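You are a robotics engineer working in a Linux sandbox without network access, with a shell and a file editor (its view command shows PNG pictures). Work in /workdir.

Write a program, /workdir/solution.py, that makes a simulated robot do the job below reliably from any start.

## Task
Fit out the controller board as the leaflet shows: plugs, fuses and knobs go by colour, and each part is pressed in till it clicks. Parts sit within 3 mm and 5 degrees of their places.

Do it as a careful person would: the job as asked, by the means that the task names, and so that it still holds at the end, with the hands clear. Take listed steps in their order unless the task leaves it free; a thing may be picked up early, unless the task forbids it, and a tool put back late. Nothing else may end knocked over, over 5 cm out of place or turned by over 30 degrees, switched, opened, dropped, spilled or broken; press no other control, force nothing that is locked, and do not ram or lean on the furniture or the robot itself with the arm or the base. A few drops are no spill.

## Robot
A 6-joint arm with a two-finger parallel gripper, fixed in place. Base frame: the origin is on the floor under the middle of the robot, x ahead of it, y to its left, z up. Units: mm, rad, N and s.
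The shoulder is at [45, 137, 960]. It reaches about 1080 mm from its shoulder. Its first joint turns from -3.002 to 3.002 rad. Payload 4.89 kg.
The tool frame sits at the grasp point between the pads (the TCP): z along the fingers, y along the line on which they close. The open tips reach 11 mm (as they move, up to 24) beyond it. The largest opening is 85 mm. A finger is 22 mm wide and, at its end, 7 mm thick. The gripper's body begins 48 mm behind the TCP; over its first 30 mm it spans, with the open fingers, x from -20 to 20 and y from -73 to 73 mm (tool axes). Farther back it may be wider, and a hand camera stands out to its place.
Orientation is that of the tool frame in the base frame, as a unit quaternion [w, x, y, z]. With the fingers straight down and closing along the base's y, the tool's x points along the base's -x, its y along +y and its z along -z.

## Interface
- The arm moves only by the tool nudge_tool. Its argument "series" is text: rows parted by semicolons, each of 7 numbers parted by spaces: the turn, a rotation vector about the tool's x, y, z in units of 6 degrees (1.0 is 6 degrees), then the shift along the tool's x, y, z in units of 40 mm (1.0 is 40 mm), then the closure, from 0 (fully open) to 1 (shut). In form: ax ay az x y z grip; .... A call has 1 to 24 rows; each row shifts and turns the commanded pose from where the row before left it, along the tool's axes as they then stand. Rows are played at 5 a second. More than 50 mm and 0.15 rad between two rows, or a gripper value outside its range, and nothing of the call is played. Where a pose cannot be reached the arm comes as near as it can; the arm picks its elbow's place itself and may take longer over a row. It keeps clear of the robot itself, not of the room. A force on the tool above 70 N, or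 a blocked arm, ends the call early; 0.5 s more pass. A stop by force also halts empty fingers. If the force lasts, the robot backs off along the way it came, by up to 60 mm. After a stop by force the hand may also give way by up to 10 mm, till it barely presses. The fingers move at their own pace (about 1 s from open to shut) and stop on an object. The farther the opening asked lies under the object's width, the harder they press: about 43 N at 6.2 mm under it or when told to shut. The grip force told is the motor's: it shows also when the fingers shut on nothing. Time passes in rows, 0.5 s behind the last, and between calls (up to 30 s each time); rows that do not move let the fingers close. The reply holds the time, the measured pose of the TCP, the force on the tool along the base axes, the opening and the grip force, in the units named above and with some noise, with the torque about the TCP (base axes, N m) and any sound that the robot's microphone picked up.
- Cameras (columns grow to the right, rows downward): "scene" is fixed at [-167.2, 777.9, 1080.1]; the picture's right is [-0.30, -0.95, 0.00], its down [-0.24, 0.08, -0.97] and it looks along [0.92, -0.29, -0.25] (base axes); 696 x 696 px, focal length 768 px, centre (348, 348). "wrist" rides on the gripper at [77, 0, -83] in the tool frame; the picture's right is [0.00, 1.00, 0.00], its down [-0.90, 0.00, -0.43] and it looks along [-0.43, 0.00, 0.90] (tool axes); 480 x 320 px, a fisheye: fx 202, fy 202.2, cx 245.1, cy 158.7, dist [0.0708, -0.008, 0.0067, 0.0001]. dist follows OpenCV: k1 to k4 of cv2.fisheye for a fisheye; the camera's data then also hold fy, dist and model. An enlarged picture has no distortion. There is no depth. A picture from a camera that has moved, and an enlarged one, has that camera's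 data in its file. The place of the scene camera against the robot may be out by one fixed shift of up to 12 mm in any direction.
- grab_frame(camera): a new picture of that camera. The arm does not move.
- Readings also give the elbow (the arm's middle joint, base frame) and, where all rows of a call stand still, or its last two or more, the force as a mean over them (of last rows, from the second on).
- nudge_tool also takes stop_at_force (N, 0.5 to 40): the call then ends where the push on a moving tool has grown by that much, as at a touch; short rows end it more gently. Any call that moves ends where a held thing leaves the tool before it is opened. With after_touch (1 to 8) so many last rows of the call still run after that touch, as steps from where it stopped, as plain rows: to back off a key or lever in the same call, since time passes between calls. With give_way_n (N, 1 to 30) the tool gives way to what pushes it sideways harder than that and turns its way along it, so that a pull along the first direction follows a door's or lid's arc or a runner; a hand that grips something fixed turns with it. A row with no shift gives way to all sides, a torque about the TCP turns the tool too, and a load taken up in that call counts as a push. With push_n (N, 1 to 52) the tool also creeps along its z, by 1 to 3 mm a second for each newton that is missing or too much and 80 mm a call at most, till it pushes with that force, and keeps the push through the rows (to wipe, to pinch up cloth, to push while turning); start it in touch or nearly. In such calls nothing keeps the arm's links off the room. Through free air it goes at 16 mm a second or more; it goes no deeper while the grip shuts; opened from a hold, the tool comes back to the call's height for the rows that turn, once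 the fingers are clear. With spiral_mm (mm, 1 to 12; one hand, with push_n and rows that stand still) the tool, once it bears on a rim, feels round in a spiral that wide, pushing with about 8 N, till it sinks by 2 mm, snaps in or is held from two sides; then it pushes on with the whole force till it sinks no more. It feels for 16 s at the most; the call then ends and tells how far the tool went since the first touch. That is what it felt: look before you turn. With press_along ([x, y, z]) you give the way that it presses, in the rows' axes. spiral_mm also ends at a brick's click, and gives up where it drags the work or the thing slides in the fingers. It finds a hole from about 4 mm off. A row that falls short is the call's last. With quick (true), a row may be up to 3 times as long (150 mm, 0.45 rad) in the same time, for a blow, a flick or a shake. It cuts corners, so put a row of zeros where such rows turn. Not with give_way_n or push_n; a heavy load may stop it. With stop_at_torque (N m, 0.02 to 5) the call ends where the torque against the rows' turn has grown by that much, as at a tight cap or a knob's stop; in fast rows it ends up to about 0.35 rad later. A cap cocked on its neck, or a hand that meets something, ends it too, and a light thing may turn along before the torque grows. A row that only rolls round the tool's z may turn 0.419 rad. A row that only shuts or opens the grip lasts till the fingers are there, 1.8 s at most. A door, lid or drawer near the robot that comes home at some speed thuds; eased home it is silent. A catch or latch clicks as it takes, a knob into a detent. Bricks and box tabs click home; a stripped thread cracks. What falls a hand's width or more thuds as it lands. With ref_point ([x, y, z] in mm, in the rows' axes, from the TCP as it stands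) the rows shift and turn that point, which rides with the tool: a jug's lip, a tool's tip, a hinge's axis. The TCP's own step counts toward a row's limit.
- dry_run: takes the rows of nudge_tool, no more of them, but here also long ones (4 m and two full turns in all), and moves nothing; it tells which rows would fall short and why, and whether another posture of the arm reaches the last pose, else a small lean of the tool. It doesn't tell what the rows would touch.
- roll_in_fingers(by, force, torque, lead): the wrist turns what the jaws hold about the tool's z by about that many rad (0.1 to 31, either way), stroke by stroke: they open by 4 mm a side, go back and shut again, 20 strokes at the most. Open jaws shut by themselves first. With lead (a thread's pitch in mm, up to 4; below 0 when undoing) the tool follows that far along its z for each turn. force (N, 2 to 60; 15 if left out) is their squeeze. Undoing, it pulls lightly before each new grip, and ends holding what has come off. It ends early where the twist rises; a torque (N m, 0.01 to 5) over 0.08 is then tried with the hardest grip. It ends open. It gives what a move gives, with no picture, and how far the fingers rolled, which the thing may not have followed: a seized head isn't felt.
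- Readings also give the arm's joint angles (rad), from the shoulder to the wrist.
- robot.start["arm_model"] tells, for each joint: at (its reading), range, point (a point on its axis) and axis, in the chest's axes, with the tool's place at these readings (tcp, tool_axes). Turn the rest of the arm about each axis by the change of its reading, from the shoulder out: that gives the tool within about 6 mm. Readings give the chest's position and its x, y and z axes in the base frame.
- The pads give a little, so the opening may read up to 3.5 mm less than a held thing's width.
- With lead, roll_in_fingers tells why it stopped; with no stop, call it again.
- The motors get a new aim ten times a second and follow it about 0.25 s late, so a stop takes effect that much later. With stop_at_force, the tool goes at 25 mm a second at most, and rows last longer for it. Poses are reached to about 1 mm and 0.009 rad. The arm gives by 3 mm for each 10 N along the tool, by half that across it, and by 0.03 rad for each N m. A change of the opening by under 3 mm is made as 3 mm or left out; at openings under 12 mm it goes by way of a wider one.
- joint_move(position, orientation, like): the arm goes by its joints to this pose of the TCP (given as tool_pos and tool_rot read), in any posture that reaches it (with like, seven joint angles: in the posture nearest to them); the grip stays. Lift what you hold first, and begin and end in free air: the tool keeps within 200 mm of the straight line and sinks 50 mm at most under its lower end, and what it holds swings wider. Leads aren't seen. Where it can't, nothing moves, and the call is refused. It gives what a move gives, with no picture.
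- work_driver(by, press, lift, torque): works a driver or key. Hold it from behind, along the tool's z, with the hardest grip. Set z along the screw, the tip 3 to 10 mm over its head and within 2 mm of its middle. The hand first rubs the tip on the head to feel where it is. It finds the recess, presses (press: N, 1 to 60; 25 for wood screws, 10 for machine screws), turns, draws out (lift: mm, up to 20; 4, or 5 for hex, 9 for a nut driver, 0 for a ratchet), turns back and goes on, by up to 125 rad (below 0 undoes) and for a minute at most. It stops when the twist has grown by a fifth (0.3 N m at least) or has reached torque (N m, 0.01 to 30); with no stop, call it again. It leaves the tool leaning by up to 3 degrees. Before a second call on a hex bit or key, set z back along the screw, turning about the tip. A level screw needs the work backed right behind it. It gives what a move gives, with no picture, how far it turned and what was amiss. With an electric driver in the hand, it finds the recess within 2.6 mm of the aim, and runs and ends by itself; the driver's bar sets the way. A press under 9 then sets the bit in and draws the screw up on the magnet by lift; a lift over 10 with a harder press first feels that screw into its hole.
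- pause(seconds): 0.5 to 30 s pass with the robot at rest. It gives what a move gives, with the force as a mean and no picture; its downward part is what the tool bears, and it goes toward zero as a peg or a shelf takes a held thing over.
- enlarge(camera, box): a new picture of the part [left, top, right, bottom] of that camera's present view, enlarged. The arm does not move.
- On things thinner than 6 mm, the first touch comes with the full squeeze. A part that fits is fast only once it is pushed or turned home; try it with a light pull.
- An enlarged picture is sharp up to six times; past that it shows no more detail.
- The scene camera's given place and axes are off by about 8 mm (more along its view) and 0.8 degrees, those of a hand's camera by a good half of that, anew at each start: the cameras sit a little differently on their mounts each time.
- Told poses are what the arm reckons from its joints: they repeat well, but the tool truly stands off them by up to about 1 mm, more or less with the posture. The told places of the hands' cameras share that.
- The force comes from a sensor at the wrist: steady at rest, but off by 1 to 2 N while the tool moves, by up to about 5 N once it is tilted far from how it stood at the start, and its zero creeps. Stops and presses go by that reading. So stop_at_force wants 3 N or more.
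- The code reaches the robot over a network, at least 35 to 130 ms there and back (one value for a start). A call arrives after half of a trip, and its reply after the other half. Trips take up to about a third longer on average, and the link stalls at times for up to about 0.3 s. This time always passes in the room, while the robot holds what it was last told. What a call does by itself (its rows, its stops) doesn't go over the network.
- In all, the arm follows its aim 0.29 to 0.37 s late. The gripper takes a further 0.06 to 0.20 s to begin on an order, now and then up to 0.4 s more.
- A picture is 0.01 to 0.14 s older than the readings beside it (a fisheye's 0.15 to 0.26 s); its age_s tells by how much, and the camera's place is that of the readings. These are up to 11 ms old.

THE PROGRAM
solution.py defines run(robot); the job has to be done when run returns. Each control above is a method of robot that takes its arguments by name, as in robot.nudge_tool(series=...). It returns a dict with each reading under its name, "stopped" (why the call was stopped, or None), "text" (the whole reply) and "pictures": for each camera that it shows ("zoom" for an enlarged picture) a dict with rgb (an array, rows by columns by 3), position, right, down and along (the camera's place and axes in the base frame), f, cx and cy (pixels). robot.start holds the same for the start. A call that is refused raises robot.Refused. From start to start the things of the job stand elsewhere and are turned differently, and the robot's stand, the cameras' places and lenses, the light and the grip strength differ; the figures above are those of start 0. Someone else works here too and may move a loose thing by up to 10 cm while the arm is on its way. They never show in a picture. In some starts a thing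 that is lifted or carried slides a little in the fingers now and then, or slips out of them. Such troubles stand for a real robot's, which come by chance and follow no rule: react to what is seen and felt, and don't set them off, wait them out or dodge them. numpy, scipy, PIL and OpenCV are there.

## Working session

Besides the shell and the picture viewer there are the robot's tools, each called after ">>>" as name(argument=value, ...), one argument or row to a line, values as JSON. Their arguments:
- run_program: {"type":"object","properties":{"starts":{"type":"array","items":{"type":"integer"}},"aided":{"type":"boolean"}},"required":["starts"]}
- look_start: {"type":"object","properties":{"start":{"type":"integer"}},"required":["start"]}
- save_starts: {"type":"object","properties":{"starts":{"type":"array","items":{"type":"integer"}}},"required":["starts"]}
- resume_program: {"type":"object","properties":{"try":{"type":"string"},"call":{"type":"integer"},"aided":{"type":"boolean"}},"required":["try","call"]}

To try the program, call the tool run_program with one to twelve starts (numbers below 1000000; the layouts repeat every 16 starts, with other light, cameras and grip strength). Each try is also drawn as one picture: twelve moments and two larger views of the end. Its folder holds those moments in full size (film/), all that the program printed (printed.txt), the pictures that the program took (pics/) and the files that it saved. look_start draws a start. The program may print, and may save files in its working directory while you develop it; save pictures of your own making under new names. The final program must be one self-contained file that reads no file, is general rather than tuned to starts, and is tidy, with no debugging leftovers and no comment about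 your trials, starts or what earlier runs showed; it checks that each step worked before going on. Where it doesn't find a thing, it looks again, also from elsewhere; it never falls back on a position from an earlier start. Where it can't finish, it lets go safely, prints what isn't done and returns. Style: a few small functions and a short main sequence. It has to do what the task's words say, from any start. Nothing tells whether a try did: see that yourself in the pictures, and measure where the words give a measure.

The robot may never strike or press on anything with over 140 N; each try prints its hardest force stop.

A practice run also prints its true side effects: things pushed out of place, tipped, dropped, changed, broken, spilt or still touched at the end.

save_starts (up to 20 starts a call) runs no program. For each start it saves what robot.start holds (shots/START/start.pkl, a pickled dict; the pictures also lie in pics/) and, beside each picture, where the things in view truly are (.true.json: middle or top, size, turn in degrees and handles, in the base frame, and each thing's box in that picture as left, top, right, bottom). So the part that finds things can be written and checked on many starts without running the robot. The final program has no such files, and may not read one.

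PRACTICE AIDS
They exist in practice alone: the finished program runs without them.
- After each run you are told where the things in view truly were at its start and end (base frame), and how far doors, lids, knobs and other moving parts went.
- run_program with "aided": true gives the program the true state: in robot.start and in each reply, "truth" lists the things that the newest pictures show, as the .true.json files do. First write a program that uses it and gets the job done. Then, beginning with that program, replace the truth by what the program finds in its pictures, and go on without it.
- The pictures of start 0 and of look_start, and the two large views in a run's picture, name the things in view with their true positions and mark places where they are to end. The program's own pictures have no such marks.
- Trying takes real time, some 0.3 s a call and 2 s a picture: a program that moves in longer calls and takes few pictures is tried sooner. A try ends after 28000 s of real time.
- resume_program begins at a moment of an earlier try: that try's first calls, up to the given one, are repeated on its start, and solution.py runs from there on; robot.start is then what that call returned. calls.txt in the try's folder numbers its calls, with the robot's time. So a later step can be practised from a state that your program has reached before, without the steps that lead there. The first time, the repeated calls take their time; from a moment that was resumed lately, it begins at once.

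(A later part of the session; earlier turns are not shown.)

```bash
cd /workdir/dev; wc -l src/*.py; cat src/10_geom.py src/20_things.py src/25_view.py
```

```text
  140 src/10_geom.py
  124 src/20_things.py
  124 src/25_view.py
  124 src/27_find.py
  125 src/30_hand.py
   79 src/40_cell.py
  108 src/45_survey.py
  181 src/50_plan.py
  157 src/60_act.py
   44 src/90_run.py
 1206 total
import copy
import functools
import itertools

import cv2
import numpy as np
from scipy.spatial.transform import Rotation

inv, norm = np.linalg.inv, np.linalg.norm
X, Y, Z = np.eye(3)


# ---------------------------------------------------------------- poses (4 x 4 matrices, mm)

def pose(rot=np.eye(3), at=(0, 0, 0)):
    rot, at = np.asarray(rot, float), np.asarray(at, float)
    out = np.zeros(np.broadcast_shapes(rot.shape[:-2], at.shape[:-1]) + (4, 4))
    out[..., :3, :3], out[..., :3, 3], out[..., 3, 3] = rot, at, 1
    return out


def shift(*at):
    return pose(at=at)


def turn(axis, degrees):
    return pose(Rotation.from_rotvec(np.multiply.outer(np.radians(degrees), axis)).as_matrix())


def step(vector):
    """The pose given by a shift and a rotation vector."""
    return pose(Rotation.from_rotvec(vector[..., 3:]).as_matrix(), vector[..., :3])


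def unstep(T):
    return np.concatenate([T[..., :3, 3], Rotation.from_matrix(T[..., :3, :3]).as_rotvec()], -1)


def moved(T, points):
    return points @ np.swapaxes(T[..., :3, :3], -1, -2) + (T[..., None, :3, 3] if T.ndim > 2 else T[:3, 3])


def spaced(low, high, gap):
    """Middles of equal pieces, about gap long."""
    count = max(1, round((high - low) / gap))
    return low + (np.arange(count) + 0.5) * (high - low) / count


def raised(T, height):
    return shift(0, 0, height) @ T


# ---------------------------------------------------------------- shapes

class Solid:
    """An upright prism: a box (size x, y) or a cylinder (size is its diameter), from z = low to high.
    One that is not exact only stands for the bulk of something more intricate."""

    def __init__(self, size, low, high, at=(0, 0), colour=None, exact=True):
        self.round, self.colour, self.low, self.high, self.exact = np.isscalar(size), colour, low, high, exact
        half = np.ones(2) * size / 2
        angles = np.arange(20) * np.pi / 10
        ring = np.c_[np.cos(angles), np.sin(angles)] if self.round else [(1, 1), (-1, 1), (-1, -1), (1, -1)]
        self.ring = np.c_[ring * half + at, np.zeros(len(ring))]
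        self.sides = np.roll(self.ring, -1, 0) - self.ring
        self.normals = np.cross(self.sides, Z) / norm(self.sides, axis=1)[:, None]
        self.planes = np.r_[np.c_[self.normals, -(self.normals * self.ring).sum(1)], [[0, 0, 1, -high], [0, 0, -1, low]]]
        self.corners = np.r_[self.ring + low * Z, self.ring + high * Z]
        self.middle, self.half = np.r_[at, (low + high) / 2], np.r_[half, (high - low) / 2]

    def edges(self, gap):
        """Rows: a point, its edge's direction, both faces' normals, whether it shows only in outline, whether it is exact."""
        for i, (corner, side, normal) in enumerate(zip(self.ring, self.sides, self.normals)):
            length = norm(side)
            for z, face in ((self.low, -Z), (self.high, Z))[int(self.low == self.high):]:
                for s in spaced(0, length, gap):
                    yield np.r_[corner + side * s / length + z * Z, side / length, normal, face, 0, self.exact]
            if self.high - self.low > gap:
                for z in spaced(self.low, self.high, gap):
                    yield np.r_[corner + z * Z, Z, normal, self.normals[i - 1], self.round, self.exact]

    def skin(self, gap):
        """Rows: a point of the surface and its normal times the area that it stands for."""
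        rim = self.ring.copy()
        if self.round:
            rim = self.ring[::2]
        heights = spaced(self.low, self.high, gap)
        for corner, side in zip(rim, np.roll(rim, -1, 0) - rim):
            shares = spaced(0, norm(side), gap) / norm(side)
            area = np.cross(side, Z) * (self.high - self.low) / len(shares) / len(heights)
            yield from (np.r_[corner + side * s + z * Z, area] for s in shares for z in heights)
        xs, ys = (spaced(-h, h, gap) for h in self.half[:2])
        area = 4 * self.half[0] * self.half[1] / len(xs) / len(ys)
        for x, y, side in itertools.product(xs, ys, (-1, 1)):
            if not self.round or np.hypot(x, y) < self.half[0]:
                yield np.r_[self.middle + (x, y, side * self.half[2]), side * area * Z]


class Shape:
    """A rigid thing made of solids."""

    def __init__(self, solids, gap=1.5):
        self.solids, self.gap = solids, gap
        self.planes = np.concatenate([s.planes for s in solids])
        self.firsts = np.cumsum([0] + [len(s.planes) for s in solids[:-1]])
        self.middles, self.halves = np.array([s.middle for s in solids]), np.array([s.half for s in solids])
        low, high = (self.middles - self.halves).min(0), (self.middles + self.halves).max(0)
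        self.middle, self.size = (low + high) / 2, high - low
        self.edges = np.array([row for s in solids for row in s.edges(gap)])
        self.edges = self.edges[self.depth(self.edges[:, :3]) < 0.05]
        self.points = self.edges[:, :3]
        self.exposed = self.depth(self.points + 0.3 * (self.edges[:, 6:9] + self.edges[:, 9:12])) < -0.05
        skins = [(s.colour, np.array(list(s.skin(4)))) for s in solids if s.colour]
        self.skins = [(colour, skin[self.depth(skin[:, :3] + 0.01 * skin[:, 3:]) < 0]) for colour, skin in skins]

    def with_edges(self, kept=True):
        """The same shape with only those of these edges that are exact."""
        other = copy.copy(self)
        other.edges = self.edges[kept & (self.edges[:, 13] > 0)]
        return other

    def depth(self, points):
        """How far points lie inside."""
        return -np.maximum.reduceat(points @ self.planes[:, :3].T + self.planes[:, 3], self.firsts, 1).min(1)

    def hides(self, points, eye):
        """Whether the shape stands between points and an eye."""
        height = points @ self.planes[:, :3].T + self.planes[:, 3] + 0.1
        slope = (eye - points) @ self.planes[:, :3].T + 1e-9
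        enter = np.maximum.reduceat(np.where(slope < 0, -height / slope, 0), self.firsts, 1)
        leave = np.minimum.reduceat(np.where(slope > 0, -height / slope, 1), self.firsts, 1)
        return (np.maximum(enter, 0) < leave).any(1)

    def outline(self, eye):
        """Points and directions of the edges that show from an eye."""
        e = self.edges
        first, second = (((eye - e[:, :3]) * e[:, i:i + 3]).sum(1) > 0 for i in (6, 9))
        e = e[np.where(e[:, 12] > 0, first != second, first | second)]
        e = e[~self.hides(e[:, :3], eye)]
        return e[:, :3], e[:, 3:6]
# ---------------------------------------------------------------- the kit
# Work frame: on the table under the board's middle, x along the board toward the knobs, y toward the leaflet.
# A part's frame: at the middle of its foot, z up as it sits on the board, x along its socket.

MAT, PCB = 6, 22


def on_board(points):
    return (abs(points[..., :2]) < (114, 79)).all(-1)


def row(size, base, height, xs, ys, colour=None):
    return [Solid(size, base, base + height, at, colour) for at in itertools.product(xs, ys)]


def plug(colour, width, poles):
    xs = (np.arange(poles) - (poles - 1) / 2) * 7.6
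    return [Solid((width, 13.6), 8, 21.7, colour=colour), Solid((width - 3, 6.8), 0, 8, colour=colour),
            *row((4.2, 4.2), 21.7, 0, xs, (0,))]


def relay(colour):
    return [Solid((21.9, 16.7), 4, 29, colour=colour), *row((1.7, 0.7), 0, 4, (-7, 0, 7), (-5.5, 5.5))]


def fuse(colour):
    return [Solid((18.7, 5.2), 6.6, 17.4, colour=colour), Solid((19.2, 5.8), 17.4, 19.1, colour=colour),
            *row((5.1, 0.8), 0, 6.6, (-4.7, 4.7), (0,), "grey")]


def transformer(colour):
    return [Solid((29.7, 29.7), 4, 21, colour="black"), Solid(26, 23.5, 26, colour=colour, exact=False),
            Solid(21, 26, 28.5, colour=colour, exact=False)]


def card(colour):
    return [Solid((42, 1.6), 8, 38, colour=colour), Solid((34, 1.6), 0, 8), Solid((24, 13.6), 9, 35, colour="grey", exact=False)]


def knob(colour):
    return [Solid(19.6, 0, 14.7, colour=colour), Solid(17.4, 14.7, 16, colour=colour), Solid(6.4, -0.15, 0)]


class Part:
    def __init__(self, kind, colour, x, y, z, *sizes):
        self.kind, self.colour, self.name = kind, colour, f"{colour} {kind.__name__}"
        self.shape, self.rough = (Shape(kind(colour, *sizes), gap) for gap in (1.2, 3.5))
        self.seat, self.pose, self.done, self.misses, self.mishaps = shift(x, y, PCB + z), None, False, [], 0
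        # The turns after which it fits as before, and those after which it only looks as before.
        self.spins = turn(Z, np.arange(0, 360, 30 if kind is knob else 180))
        self.looks = turn(Z, np.arange(0, 360, 90)) if kind is transformer else self.spins
        # How far it slides in by itself (the height left, at most), and a push that makes it click.
        self.entry, self.force = {knob: (5.5, 24), transformer: (2.3, 34)}.get(kind, (11, 24))

    @property
    def middle(self):
        return moved(self.pose, self.shape.middle)


def kit():
    """The parts in the leaflet's order, with their seats."""
    return [Part(plug, "green", -80, 55, 1, 16.1, 2), Part(plug, "orange", -34, 55, 1, 23.6, 3),
            Part(plug, "blue", 16, 55, 1, 23.6, 3), Part(plug, "grey", 70, 55, 1, 31.3, 4),
            Part(transformer, "copper", 27, 6, 0.4),
            *(Part(relay, "white", x, 6, 0.4) for x in (-12, -48, -84)),
            *(Part(card, "purple", 80, y, 1) for y in (24, -12)),
            *(Part(fuse, colour, x, -46, 1) for colour, x in (("red", -88), ("blue", -56), ("yellow", -24))),
            *(Part(knob, colour, x, -48, 6) for colour, x in (("red", 14), ("white", 50), ("blue", 86)))]


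def plug_sockets(base, xs, y, more=0):
    return [Solid((width + more, 12.1 + more), base, base + 8.8, (x, y)) for width, x in zip((18.4, 26, 26, 33.6), xs)]


BOARD = Shape([Solid((214, 144), PCB - 1.6, PCB), *plug_sockets(PCB, (-80, -34, 16, 70), 55),
               *row((27.3, 22.3), PCB, 10.3, (-84, -48, -12), (6,)), *row((35.3, 35.3), PCB, 10.4, (27,), (6,)),
               *row((42, 7.5), PCB, 9, (80,), (24, -12)), *row((23.6, 9.8), PCB, 7.8, (-88, -56, -24), (-46,)),
               *(solid for size, height in ((26, 0), (20.8, 0), ((13, 13), 6), (6, 16))
                 for solid in row(size, PCB, height, (14, 50, 86), (-48,)))], gap=3)
FLOORS = [Solid((640, 200), 0, MAT), Solid((222, 152), MAT, PCB - 2), BOARD.solids[0],
          *row((160, 36), MAT, 3, (-221,), (0,)), *row((46, 46), MAT, 3, (165,), (55,))]
HOLDERS = [*plug_sockets(MAT, (-280, -236, -192, -148), 62, 0.7), *row((24, 10.3), MAT, 8, (-275, -220, -165), (-62,)),
           *row((44.6, 7.6), MAT, 8.8, (250,), (68, 16))]
BYSTANDERS = [Solid((1200, 110), 0, 150, (0, 355)), Solid((200, 80), 0, 16, (-498, 102))]  # power supply and pliers


LEAFLET = Shape([Solid((420, 1.5), 0, 297)], gap=4)


class Relief:
    """The height of everything on the table, in half-millimetre cells: one layer for each sideways margin."""
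    CORNER, CELLS = np.float32([-520, -260]), np.array([2000, 1200])

    def __init__(self, fixed, placed=(), margins=(0,)):
        heights = np.zeros(self.CELLS[::-1], np.float32)
        for solid, T in [*((solid, np.eye(4)) for solid in fixed), *placed]:
            cells = (moved(T, solid.corners)[:, :2] - self.CORNER) * 2
            low, high = (np.clip(bound, 0, self.CELLS - 1).astype(int) for bound in (cells.min(0), cells.max(0) + 1))
            y, x = np.ogrid[low[1]:high[1] + 1, low[0]:high[0] + 1]
            top, bottom = np.inf, -np.inf
            for a, b, c, d in solid.planes @ inv(T) + (0, 0, 1e-6, 0):
                level = -(a * (x / 2 + self.CORNER[0]) + b * (y / 2 + self.CORNER[1]) + d) / c
                top, bottom = (np.minimum(top, level), bottom) if c > 0 else (top, np.maximum(bottom, level))
            patch = heights[low[1]:high[1] + 1, low[0]:high[0] + 1]
            np.maximum(patch, np.where(top >= bottom, top, 0), out=patch)
        discs = [cv2.getStructuringElement(cv2.MORPH_ELLIPSE, (round(margin * 2) * 2 + 1,) * 2) for margin in margins]
        self.layers = cv2.merge([cv2.dilate(heights, disc) for disc in discs])

    def under(self, points):
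        """The heights under points, for each margin."""
        cells = ((points[..., :2] - self.CORNER) * 2).astype(np.float32).reshape(-1, points.shape[-2], 2)
        return cv2.remap(self.layers, cells, None, cv2.INTER_NEAREST, borderMode=cv2.BORDER_REPLICATE).reshape(*points.shape[:-1], -1)

    def gaps(self, poses, points):
        """For each pose and margin, how high the points stay over the relief."""
        gaps = [np.zeros((0, *self.layers.shape[2:]))]
        for first in range(0, len(poses), 200):
            rows = poses[first:first + 200, :3].astype(np.float32).reshape(-1, 4)
            placed = (np.c_[points, np.ones(len(points))].astype(np.float32) @ rows.T).reshape(len(points), -1, 3)
            gaps.append((placed[..., 2:] - self.under(placed)).min(0))
        return np.concatenate(gaps)


FLOOR, FITTINGS = Relief(FLOORS), Relief(FLOORS + HOLDERS + BOARD.solids)
# ---------------------------------------------------------------- pictures

# Ranges of hue, saturation and value.
COLOURS = {"green": [((75, 165), (0.2, 1), (0.15, 1))],
           "orange": [((10, 42), (0.72, 1), (0.3, 1)), ((28, 43), (0.3, 1), (0.93, 1))],
           "copper": [((5, 38), (0.68, 1), (0.15, 1))],
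           "yellow": [((43, 66), (0.3, 1), (0.3, 1))],
           "red": [((-25, 11), (0.35, 1), (0.15, 1))],
           "blue": [((212, 245), (0.28, 1), (0.15, 1)), ((200, 245), (0.66, 1), (0.15, 1))],
           "purple": [((250, 305), (0.2, 1), (0.15, 1))],
           "white": [((-30, 330), (0, 0.22), (0.55, 1))],
           "grey": [((-30, 330), (0, 0.19), (0.45, 1))],
           "black": [((-30, 330), (0, 0.25), (0, 0.5)), ((-30, 330), (0, 1), (0, 0.15))]}


def camera_pose(picture):
    return pose(np.c_[picture["right"], picture["down"], picture["along"]], picture["position"])


class View:
    """A picture without distortion, and where its camera stood."""

    def __init__(self, picture, frame=np.eye(4), error=np.eye(4)):
        self.pose = frame @ camera_pose(picture) @ error
        self.f, self.centre, self.rgb = picture["f"], np.array([picture["cx"], picture["cy"]]) - 0.5, picture["rgb"]
        self.free = np.ones(self.rgb.shape[:2], np.uint8)

    @property
    @functools.lru_cache(10)
    def soft(self):
        return cv2.GaussianBlur(np.sqrt(self.rgb / np.float32(255)), (0, 0), 1)

    @functools.lru_cache(40)
    def shows(self, colour):
        """Per pixel: 1 where it has the colour, -1 where it has another, 0 where it is too dark to tell."""
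        hsv = cv2.cvtColor(self.soft ** 2, cv2.COLOR_RGB2HSV)
        hsv[..., 0] = (hsv[..., 0] + 30) % 360 - 30
        has = np.any([cv2.inRange(hsv, *np.array(box, float).T + [[-1e-4], [1e-4]]) for box in COLOURS[colour]], 0)
        lit = hsv[..., 2] > max(min(box[2][0] for box in COLOURS[colour]), 0.15)
        return cv2.GaussianBlur(np.where(has, 1, -1.0 * lit).astype(np.float32) * self.free, (0, 0), 1.5)

    @functools.lru_cache(12)
    def grain(self, blur):
        """Per pixel: the products xx, xy and yy of the picture's slopes, evened out and blurred."""
        x, y = (cv2.Sobel(self.soft, -1, *order) / 4 for order in ((1, 0), (0, 1)))
        products = np.stack([np.einsum("ijk,ijk->ij", a, b) for a, b in ((x, x), (x, y), (y, y))], -1)
        products *= (self.free / (products[..., 0] + products[..., 2] + 0.05 ** 2))[..., None]
        return cv2.GaussianBlur(products, (0, 0), blur) * np.float32(np.hypot(1, blur / 1.5))

    def sees(self, point):
        at = self.pixels(inv(self.pose), point[None])
        return abs(at - self.centre).max() < 900 and sample(self.free, at + 30 * np.array([[1, 0], [-1, 0], [0, 1], [0, -1]])).min() > 0.9

    def pixels(self, T, points):
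        """Where points of a thing show; T is its pose in the camera's frame."""
        points = moved(T, points)
        return self.centre + self.f * points[..., :2] / np.maximum(points[..., 2:], 1)

    def on_level(self, pixels, height):
        """The points at a height that pixels show."""
        rays = np.c_[(pixels - self.centre) / self.f, np.ones(len(pixels))] @ self.pose[:3, :3].T
        return self.pose[:3, 3] + rays * (height - self.pose[2, 3]) / rays[:, 2:]

    def cover(self, solids, T):
        """Leaves out what these solids hide."""
        for solid in solids:
            corners = self.pixels(inv(self.pose) @ T, solid.corners)
            hull = cv2.convexHull(np.clip(corners, -9000, 9000).astype(np.int32))
            cv2.fillConvexPoly(self.free, hull, 0)
            cv2.polylines(self.free, [hull], True, 0, 9)


def sample(image, pixels):
    flat = pixels.astype(np.float32).reshape(-1, pixels.shape[-2], 2)
    return cv2.remap(image, flat, None, cv2.INTER_LINEAR).reshape(pixels.shape[:-1] + image.shape[2:])


def match_edges(view, shape, T, reach, slide=0):
    """For the shape's visible edges: points, normals in the picture, the nearby picture edges and their strength.
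    With slide, the outline as a whole is first shifted to where it fits best."""
    points, directions = shape.outline(inv(T)[:3, 3])
    if not len(points):
        return points, np.zeros((0, 2)), np.zeros((0, 2)), np.zeros(0)
    at = view.pixels(T, points)
    along = view.pixels(T, points + 0.1 * directions) - at
    along /= norm(along, axis=1, keepdims=True) + 1e-9
    normals, offsets = along[:, ::-1] * (1, -1), np.arange(-reach - slide - 1, reach + slide + 2)
    lines = at[:, None] + normals[:, None] * offsets[:, None]
    profiles = sum(sample(view.soft, lines + along[:, None] * aside) for aside in (-2, 0, 2)) / 3
    usable = sample(view.free, lines)
    slopes = norm(profiles[:, 2:] - profiles[:, :-2], axis=2) * (usable[:, 2:] * usable[:, :-2] > 0.9)
    offsets, rows = offsets[1:-1], np.arange(len(points))
    shifts = np.array([s for s in itertools.product(range(-slide, slide + 1, 2), repeat=2) if np.hypot(*s) <= slide])
    across = np.round(shifts @ normals.T).astype(int)
    expected = across[np.minimum(slopes, 0.1)[rows, across + reach + slide].sum(1).argmax()]
    peaks = np.pad((slopes[:, 1:-1] >= slopes[:, 2:]) & (slopes[:, 1:-1] > slopes[:, :-2]), ((0, 0), (1, 1)))
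    apart = (offsets - expected[:, None]) / reach
    best = (np.minimum(slopes, 0.12) * peaks * (abs(apart) < 1) * np.exp(-1.4 * apart ** 2)).argmax(1)
    before, top, after = (slopes[rows, best + i] for i in (-1, 0, 1))
    found = offsets[best] + np.clip(0.5 * (before - after) / np.minimum(before - 2 * top + after, -1e-6), -1, 1)
    strength = peaks[rows, best] * (top > 0.02) * np.minimum(top / 0.08, 1)
    seen = usable[:, reach + slide + 1] > 0.9
    return points[seen], normals[seen], (at + normals * found[:, None])[seen], strength[seen]


def fit_edges(shape, views, place, doubt, reaches=(10, 7, 5, 4, 3, 3), slide=0):
    """The numbers x at which the shape, put at place(x, view) before each camera, lies on the pictures' edges,
    and the share of its outline that is then borne out. doubt tells how far each number may be from zero."""
    x = np.zeros(len(doubt))
    for round_, reach in enumerate(reaches):
        matches = [match_edges(view, shape, place(x, view), reach, slide * (round_ < 2)) for view in views]

        def misses(x):
            return np.concatenate([((view.pixels(place(x, view), points) - found) * normals).sum(1)
                                   for view, (points, normals, found, _) in zip(views, matches)])

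        strength, miss = np.concatenate([match[3] for match in matches]), misses(x)
        slopes = np.stack([misses(x + nudge) - miss for nudge in np.diag(doubt) * 1e-3], 1) * 1e3
        change = np.zeros(len(x))
        for softness in (reach + slide * (round_ < 2), reach / 2, reach / 4, reach / 4):
            weights = 0.1 * strength / (1 + ((miss + slopes @ change) / softness) ** 2)
            change = -np.linalg.solve(slopes.T * weights @ slopes + np.eye(len(x)), slopes.T * weights @ miss + x / doubt)
        x = x + change * doubt
    return x, (strength * (abs(misses(x)) < 1.5)).sum() / max(len(strength), 20)
```

```bash
cd /workdir/dev; cat src/27_find.py src/30_hand.py src/40_cell.py
```

```text
# ---------------------------------------------------------------- finding parts

RESTS = np.array([turn(Z, yaw) @ lie for lie, span in ((turn(X, 90), 360), (turn(Y, 90), 360), (np.eye(4), 180))
                  for yaw in range(0, span, 15)])
FLIPS = np.array([np.eye(4), turn(X, 180), *turn(Z, np.array([45, 90, 135])), *turn(Y, np.array([90, 270])), *turn(X, np.array([90, 270]))])
RANDOM = np.random.default_rng(0)


def in_the_open(points):
    """Whether points stand out of the holders and sockets."""
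    return points[..., 2] > FITTINGS.under(points)[..., 0] - 1.5


def likeness(part, views, poses, blur):
    """How well the part, at each of the poses, explains the pictures' colours and edges. blur is in mm."""
    shape, total = part.rough, 0
    edges, points = shape.edges.astype(np.float32), moved(poses, shape.points)
    ground = np.where(poses[:, 2:3, 2] > 0.97, FLOOR.under(points)[..., 0], FITTINGS.under(points)[..., 0])
    sunk = (ground - points[..., 2] - 1.5).clip(0, 3).sum(1)
    exposed = shape.exposed * in_the_open(points)
    skins = [(colour, skin.astype(np.float32), in_the_open(moved(poses, skin[:, :3]))) for colour, skin in shape.skins]
    for view in views:
        T = (inv(view.pose) @ poses).astype(np.float32)
        eyes = -(T[:, None, :3, 3] @ T[:, :3, :3])[:, 0]
        distance = norm(eyes, axis=1).mean()
        for colour, skin, bare in skins:
            facing = np.maximum(eyes @ skin[:, 3:].T - (skin[:, :3] * skin[:, 3:]).sum(1), 0) / distance
            total += (facing * bare * sample(view.shows(colour), view.pixels(T, skin[:, :3]))).sum(1)
        first, second = (eyes @ edges[:, i:i + 3].T > (edges[:, :3] * edges[:, i:i + 3]).sum(1) for i in (6, 9))
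        at = view.pixels(T, edges[:, :3])
        x, y = np.moveaxis(view.pixels(T, edges[:, :3] + edges[:, 3:6]) - at, -1, 0)
        xx, xy, yy = np.moveaxis(sample(view.grain(max(1, round(blur * view.f / distance))), at), -1, 0)
        across = ((xx - yy) * (y * y - x * x) - 4 * xy * x * y) / (x * x + y * y + 1e-6)
        weight = np.where(edges[:, 12] > 0, first != second, first | second) * exposed * sample(view.free, at)
        total += 5 * shape.gap * (weight * (np.clip(across, 0, 1) - 0.25)).sum(1)
    return total / max(len(views), 1) - 2 * shape.gap * sunk - 30 * (poses[:, 2, 2] < -0.8)


def climb(part, views, poses, spread, blurs):
    """Improves each pose by trying others round it, ever nearer. Gives the poses and their likeness, the best first."""
    middle = shift(*part.shape.middle)
    for round_, blur in enumerate(blurs):
        tries = RANDOM.normal(size=(len(poses), 48, 6)) * spread * 0.8 ** round_
        tries[:, 0] = 0
        scores = likeness(part, views, ((poses @ middle)[:, None] @ step(tries.reshape(-1, 6)).reshape(-1, 48, 4, 4) @ inv(middle)).reshape(-1, 4, 4), blur)
        best = np.take_along_axis(tries, np.argsort(-scores.reshape(-1, 48))[:, :5, None], 1)
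        poses = poses @ middle @ step(np.average(best, 1, (4, 2, 2, 1, 1))) @ inv(middle)
    scores = likeness(part, views, poses, blurs[-1])
    return poses[np.argsort(-scores)], np.sort(scores)[::-1]


def sharpen(part, views, T, doubt=(3, 3, 3, 0.2, 0.2, 0.2)):
    """A nearby pose that lies exactly on the pictures' edges, and the share of the outline that does."""
    middle = shift(*part.shape.middle)
    shape = part.shape.with_edges(in_the_open(moved(T, part.shape.points)))
    x, share = fit_edges(shape, views, lambda x, view: inv(view.pose) @ T @ middle @ step(x) @ inv(middle),
                         np.array(doubt), (12, 9, 7, 5, 4, 3, 3))
    return T @ middle @ step(x) @ inv(middle), share


def polish(part, views, poses):
    """The best pose near these or near their look-alikes: its likeness, the pose and its share of the outline."""
    middle, spread = shift(*part.shape.middle), np.array([2, 2, 2, 0.17, 0.17, 0.17])
    poses = climb(part, views, poses, spread, (1.5, 1.5, 1.5, 1, 1, 1))[0]
    poses = np.r_[poses[1:4], poses[0] @ middle @ FLIPS @ inv(middle)]
    poses = climb(part, views, poses, spread * 0.8, (1.5, 1.5, 1, 1, 1, 0.6, 0.6))[0]
    alike = abs(np.einsum("aij,bij->abj", poses[:, :3, :3], poses[:, :3, :3]) + (0, 0, 1)) > (0.95 * (part.kind is not knob), 0, 1.95)
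    fits = [sharpen(part, views, T) for T in poses[~np.tril(alike.all(-1), -1).any(1)][:4]]
    scores = likeness(part, views, np.array([T for T, _ in fits]), 0.3)
    return (scores.max(), *fits[scores.argmax()])


def locate(part, views, spot):
    """The best pose of a part near a spot, however it lies."""
    views = [view for view in views if view.sees(spot)]
    if len(views) < 2:
        return -np.inf, None, 0
    rests = RESTS @ shift(*-part.shape.middle)
    rests = pose(at=np.outer(-moved(rests, part.rough.points)[..., 2].min(1), Z)) @ rests
    floors = (PCB, PCB + 9) if on_board(spot) else (1, MAT + 1)
    offsets = pose(at=list(itertools.product((-6, 0, 6), (-6, 0, 6), floors)))
    poses = shift(*spot[:2], 0) @ offsets @ rests[:, None]
    scores = likeness(part, views, poses.reshape(-1, 4, 4), 2).reshape(poses.shape[:2])
    best = np.argsort(-scores.max(1))[:14]
    standing = [shift(*holder.middle[:2], MAT + 1) for holder in HOLDERS if norm((holder.middle - spot)[:2]) < 12]
    return polish(part, views, np.array([*poses[best, scores.argmax(1)[best]], *standing]))


def tint(colour, views, grid):
    """The share of the views in which points show a colour."""
    pixels = [view.pixels(inv(view.pose), grid) for view in views]
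    level = sum(sample(view.shows(colour), at).clip(0) for view, at in zip(views, pixels))
    return level / np.maximum(sum(sample(view.free, at) for view, at in zip(views, pixels)), 1)


def spots(colour, views, bare):
    """Places that stand out in a colour, the clearest first. What the views of the bare board show does not count."""
    grid = np.stack(np.meshgrid(np.arange(-450, 390, 2.0), np.arange(-200, 260, 2.0), 14.0), -1)[:, :, 0]
    grid[on_board(grid), 2] = PCB + 9
    level = (tint(colour, views, grid) - on_board(grid) * tint(colour, bare, grid)).clip(0)
    peaks = cv2.GaussianBlur(level, (0, 0), 3) - cv2.GaussianBlur(level, (0, 0), 10)
    tops = (peaks == cv2.dilate(peaks, np.ones((11, 11)))) & (peaks > 0.07)
    return grid[tops][np.argsort(-peaks[tops])]


def find(wanted, views, known, bare):
    """Gives the wanted parts the poses that the pictures bear out best, clear of the known parts."""
    found, taken = [], [part.middle for part in known]
    for colour in dict.fromkeys(part.colour for part in wanted):
        kinds = {part.name: part for part in wanted if part.colour == colour}
        places = [spot for spot in spots(colour, views, bare) if all(norm((spot - middle)[:2]) > 10 for middle in taken)]
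        for spot, part in itertools.product(places[:12], kinds.values()):
            score, T, share = locate(part, views, spot)
            if score > 0 and on_board(spot):
                score -= max(0, likeness(part, [view for view in bare if view.sees(spot)], T[None], 0.3)[0])
            if score > 0:
                misses = sum(norm(moved(T, part.shape.middle) - miss) < 12 for miss in part.misses)
                found.append((score * share * 0.2 ** misses, T, part.name))
    for score, T, name in sorted(found, key=lambda entry: -entry[0]):
        part = next((part for part in wanted if part.name == name and part.pose is None), None)
        if part and all(norm(moved(T, part.shape.middle) - middle) > 14 for middle in taken):
            part.pose = T
            taken.append(part.middle)
            note("found", name, part.middle.round(), round(score))  # dev
# ---------------------------------------------------------------- the arm and its hand

DOWN = turn(Y, 180)


class Trouble(Exception):
    """A step did not work out."""


def tip(width):
    """How far the fingertips reach beyond the TCP: they swing on an arc."""
    return np.sqrt(57.15 ** 2 - (width / 2 - 6.2) ** 2) - 33.15


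@functools.cache
def fingers(width):
    """Pads and their backings, in the tool frame."""
    end = tip(width)
    return Shape([Solid(size, end - 37.5, end - short, (0, side * (width / 2 + out))) for side in (-1, 1)
                  for size, out, short in (((22, 6.5), 3.25, 0), ((14.5, 7), 10, 6.5))], gap=2)


@functools.cache
def body(width):
    """Points on the rest of the hand: knuckles, links, housing, plug box and camera."""
    solids = [*(Solid((28, 30), tip(width) - 60, tip(width) - 36.5, (0, side * (width / 2 + 15))) for side in (-1, 1)),
              Solid((40, min(width + 84, 146)), -55, -35), Solid((40, 146), -100, -55), Solid(80, -200, -100),
              Solid((24, 34), -120, -83, (-42, 0)), Solid((34, 30), -115, -81, (80, 0))]
    return np.array([row[:3] for solid in solids for row in (*solid.edges(9), *solid.skin(18))])


class Hand:
    """Moves the tool. Poses are given in the work frame, which is the base frame until the board is found."""

    def __init__(self, robot):
        self.robot, self.reading, self.frame, self.closure, self.clicks = robot, robot.start, np.eye(4), 0.0, 0
        self.lens = robot.start["pictures"]["wrist"]
        self.camera, self.camera_error = inv(self.pose) @ camera_pose(self.lens), np.eye(4)
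        model = robot.start["arm_model"]
        points, across = np.array(model["point"] + [model["tcp"]]), np.array(model["axis"][1])
        self.side, self.inset = (points[6] - points[[0, 4]]) @ across
        points -= np.outer((points - points[0]) @ across, across)
        self.shoulder = points[1] + robot.start["chest position"]
        self.arm = norm(points[1] - points[3]) + norm(points[3] - points[4])
        self.wrist = norm(np.cross(points[5] - points[7], model["axis"][6]))
        self.length = abs((points[5] - points[7]) @ model["axis"][6])

    @property
    def pose(self):
        w, x, y, z = self.reading["tool_rot"]
        return inv(self.frame) @ pose(Rotation.from_quat([x, y, z, w]).as_matrix(), self.reading["tool_pos"])

    @property
    def width(self):
        return self.reading["gripper_width"]

    def posture(self, T, spare=True):
        """For tool poses: whether the arm reaches them, its last joint's angle and the middles of its wrist joints.
        With spare, some room is left for corrections."""
        T = self.frame @ T
        axis = T[..., :3, 2]
        second = T[..., :3, 3] - self.length * axis
        out = second - self.shoulder
        swing = np.arctan2(out[..., 1], out[..., 0]) - np.arcsin(np.minimum(self.side / norm(out[..., :2], axis=-1), 1))
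        across = np.stack([-np.sin(swing), np.cos(swing), 0 * swing], -1)
        link = np.cross(across, axis)
        bend = norm(link, axis=-1)
        link = link / np.maximum(bend, 1e-9)[..., None]
        first = second + self.wrist * link
        stretch = norm(first - self.inset * across - self.shoulder, axis=-1)
        roll = np.arctan2(-(link * T[..., :3, 1]).sum(-1), (link * T[..., :3, 0]).sum(-1))
        fine = (stretch < self.arm - 5 - 8 * spare) & (stretch > 300) & (bend > 0.28 + 0.07 * spare) & (abs(roll) < 2.995 - 0.05 * spare)
        joints = np.stack([second, first, first - self.inset * across], -2)
        return fine, roll, moved(inv(self.frame), joints)

    def way(self, *poses, stride=48, sweep=0.14):
        """Steps through poses: straight, and rolling the way round that the last joint allows."""
        steps = []
        for start, goal in zip(poses, poses[1:]):
            ends = []
            for T in (start, goal):
                axis = np.cross(-Z, T[:3, 2])
                lean = axis * np.arctan2(norm(axis), -T[2, 2]) / max(norm(axis), 1e-9)
                upright = Rotation.from_rotvec(-lean).as_matrix() @ T[:3, :3] @ DOWN[:3, :3]
                ends.append(np.r_[T[:3, 3], lean, np.arctan2(upright[1, 0], upright[0, 0])])
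            change = ends[1] - ends[0]
            rolled = self.posture(start)[1] - self.posture(goal)[1]
            change[6] += 2 * np.pi * np.round((rolled - change[6]) / (2 * np.pi))
            count = int(max(norm(change[:3]) / stride, (norm(change[3:6]) + abs(change[6])) / sweep)) + 1
            q = ends[0] + np.outer(np.arange(1, count + 1) / count, change)
            steps.append(step(q[:, :6]) @ turn(Z, np.degrees(q[:, 6])) @ DOWN)
        return np.concatenate(steps)

    def follow(self, poses, rest=2, **options):
        """Plays poses as rows, then rests; tells why it was stopped, if it was."""
        poses = np.array([self.pose, *poses])
        steps = unstep(inv(poses[:-1]) @ poses[1:]) if len(poses) > 1 else []
        rows = [[*s[3:] / np.radians(6), *s[:3] / 40, self.closure] for s in [*steps, *np.zeros((rest, 6))]]
        for first in range(0, len(rows), 24):
            series = ";".join(" ".join(f"{value:.5f}" for value in row) for row in rows[first:first + 24])
            self.reading = self.robot.nudge_tool(series=series, **options)
            self.clicks += self.reading.get("heard", "").count("snap")
            trace(self, len(rows), options)  # dev
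            if self.reading["stopped"]:
                break
        return self.reading["stopped"]

    def go(self, goal, stride=48, **options):
        return self.follow(self.way(self.pose, goal, stride=stride), **options)

    def open_to(self, width):
        closure = float(np.clip(1 - width / 85, 0, 1))
        if closure != self.closure:
            self.closure = closure
            self.follow([], rest=1)

    def enlarge(self, point, half):
        """An enlarged picture round a point, as the hand camera sees it now."""
        x, y, z = moved(inv(self.pose @ self.camera @ self.camera_error), point)
        lens, angle = self.lens, np.arctan2(np.hypot(x, y), z)
        radius = lens["f"] * angle * np.polyval([*lens["dist"][::-1], 1], angle ** 2)
        centre = np.array([lens["cx"], lens["cy"]]) + radius * np.array([x, y]) / max(np.hypot(x, y), 1e-9)
        centre = np.clip(centre, half, np.array(lens["rgb"].shape[1::-1]) - half).astype(int)
        box = [int(value) for value in (*centre - half, *centre + half)]
        return View(self.robot.enlarge(camera="wrist", box=box)["pictures"]["zoom"], inv(self.frame), self.camera_error)
# ---------------------------------------------------------------- moving about and looking

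CARRY = 68
MARGINS = (0.5, 1.5, 3, 7)
SLANTS = np.array([turn(Z, round_) @ turn(Y, slant) @ turn(Z, roll) @ DOWN for slant in range(0, 71, 10)
                   for round_ in range(0, 360, 20 if slant else 360) for roll in range(0, 360, 15)])


class Cell:
    """The hand, and what is known of the table."""

    def __init__(self, robot):
        self.hand, self.parts, self.move = Hand(robot), kit(), None  # move: the one under way, if a part is held
        self.leaflet, self.bare, self.surveys, self.astray = shift(115, 118, 0) @ turn(X, -30), None, 0, True
        self.map()

    def map(self, *without):
        """Renews the relief from the parts' poses."""
        parts = [(solid, part.pose) for part in self.parts if part.pose is not None and part not in without for solid in part.shape.solids]
        self.relief = Relief(FLOORS + HOLDERS + BOARD.solids + BYSTANDERS, [(LEAFLET.solids[0], self.leaflet), *parts], MARGINS)

    def room(self, poses, width, spare=True):
        """Whether the arm reaches these poses with its wrist and the hand's body clear of everything."""
        fine, _, joints = self.hand.posture(poses, spare)
        round_joint = 62 * np.array([-Z, Y, (Y - Z) / 2 ** 0.5, (X - Z) / 2 ** 0.5, (-X - Z) / 2 ** 0.5])
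        wrist = (joints[:, :, None] + round_joint).reshape(len(poses), -1, 3)
        fine &= (wrist[..., 2] > self.relief.under(wrist)[..., -1]).all(1)
        fine[fine] = self.relief.gaps(poses[fine], body(round(width)))[:, -1] > 5
        return fine

    def route(self, start, goal, width, held):
        """A way between two poses that passes over everything on the table, or None."""
        hand, points = self.hand, np.r_[fingers(round(width)).points[::4], body(round(width)), held]

        def lifted(poses, height):
            return pose(at=np.outer(np.maximum(0, height - moved(poses, points)[..., 2].min(1)), Z)) @ poses

        middle = shift(0, -60, 100) @ turn(Z, 90) @ DOWN
        for height, detour in itertools.product((CARRY, CARRY + 40), ([], [middle])):
            ends = lifted(np.array([start, *detour, goal]), height)
            over = lifted(np.r_[ends[:1], hand.way(*ends, stride=14, sweep=0.046)], height)
            if self.room(over[1:], width, False).all() and (self.relief.gaps(over[1:], points)[:, -1] > 4).all():
                return np.r_[hand.way(start, over[0]), over[3::3], over[-1:], hand.way(over[-1], goal)]
        return None

    def travel(self, goals):
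        """Goes to the first of these poses to which there is a way, and tells which it was."""
        for index, goal in enumerate(goals):
            way = self.route(self.hand.pose, goal, self.hand.width, self.move.held if self.move else np.zeros((0, 3)))
            if way is not None:
                stopped = self.hand.follow(way, rest=3)
                if stopped:
                    raise Trouble(stopped)
                return index
        raise Trouble("there is no way there")

    def look(self, point, side, distance=175, half=40):
        """An enlarged picture of a point, taken from as near to a direction as can be."""
        hand = self.hand
        hand.open_to(85)
        sight = hand.camera @ turn(X, half / 7)
        poses = np.concatenate([shift(*point) @ SLANTS @ shift(0, 0, -far) @ inv(sight) for far in (distance, distance + 60)])
        off = np.arccos(np.clip(-(poses @ sight)[:, :3, 2] @ side / norm(side), -1, 1))
        swing = norm(poses[:, :3, 2] - hand.pose[:3, 2], axis=1) + abs(hand.posture(poses)[1] - hand.posture(hand.pose)[1])
        cost = off + 0.05 * swing + 0.15 * (1 + poses[:, 2, 2]) + np.repeat((0, 0.25), len(SLANTS))
        chunks = (chunk[self.room(chunk, 85)] for chunk in np.array_split(poses[np.argsort(cost)], 40))
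        goals = (T for chunk in chunks for T in chunk[self.relief.gaps(chunk, fingers(85).points[::4])[:, -1] > 25])
        self.travel(itertools.islice(goals, 60))
        return self.picture(point, half)

    def picture(self, point, half):
        view = self.hand.enlarge(point, half)
        view.cover(fingers(round(self.hand.width)).solids, self.hand.pose)
        return view

    def cover_fitted(self, views):
        for view, part in itertools.product(views, self.parts):
            if part.done:
                view.cover(part.shape.solids, part.seat)
```

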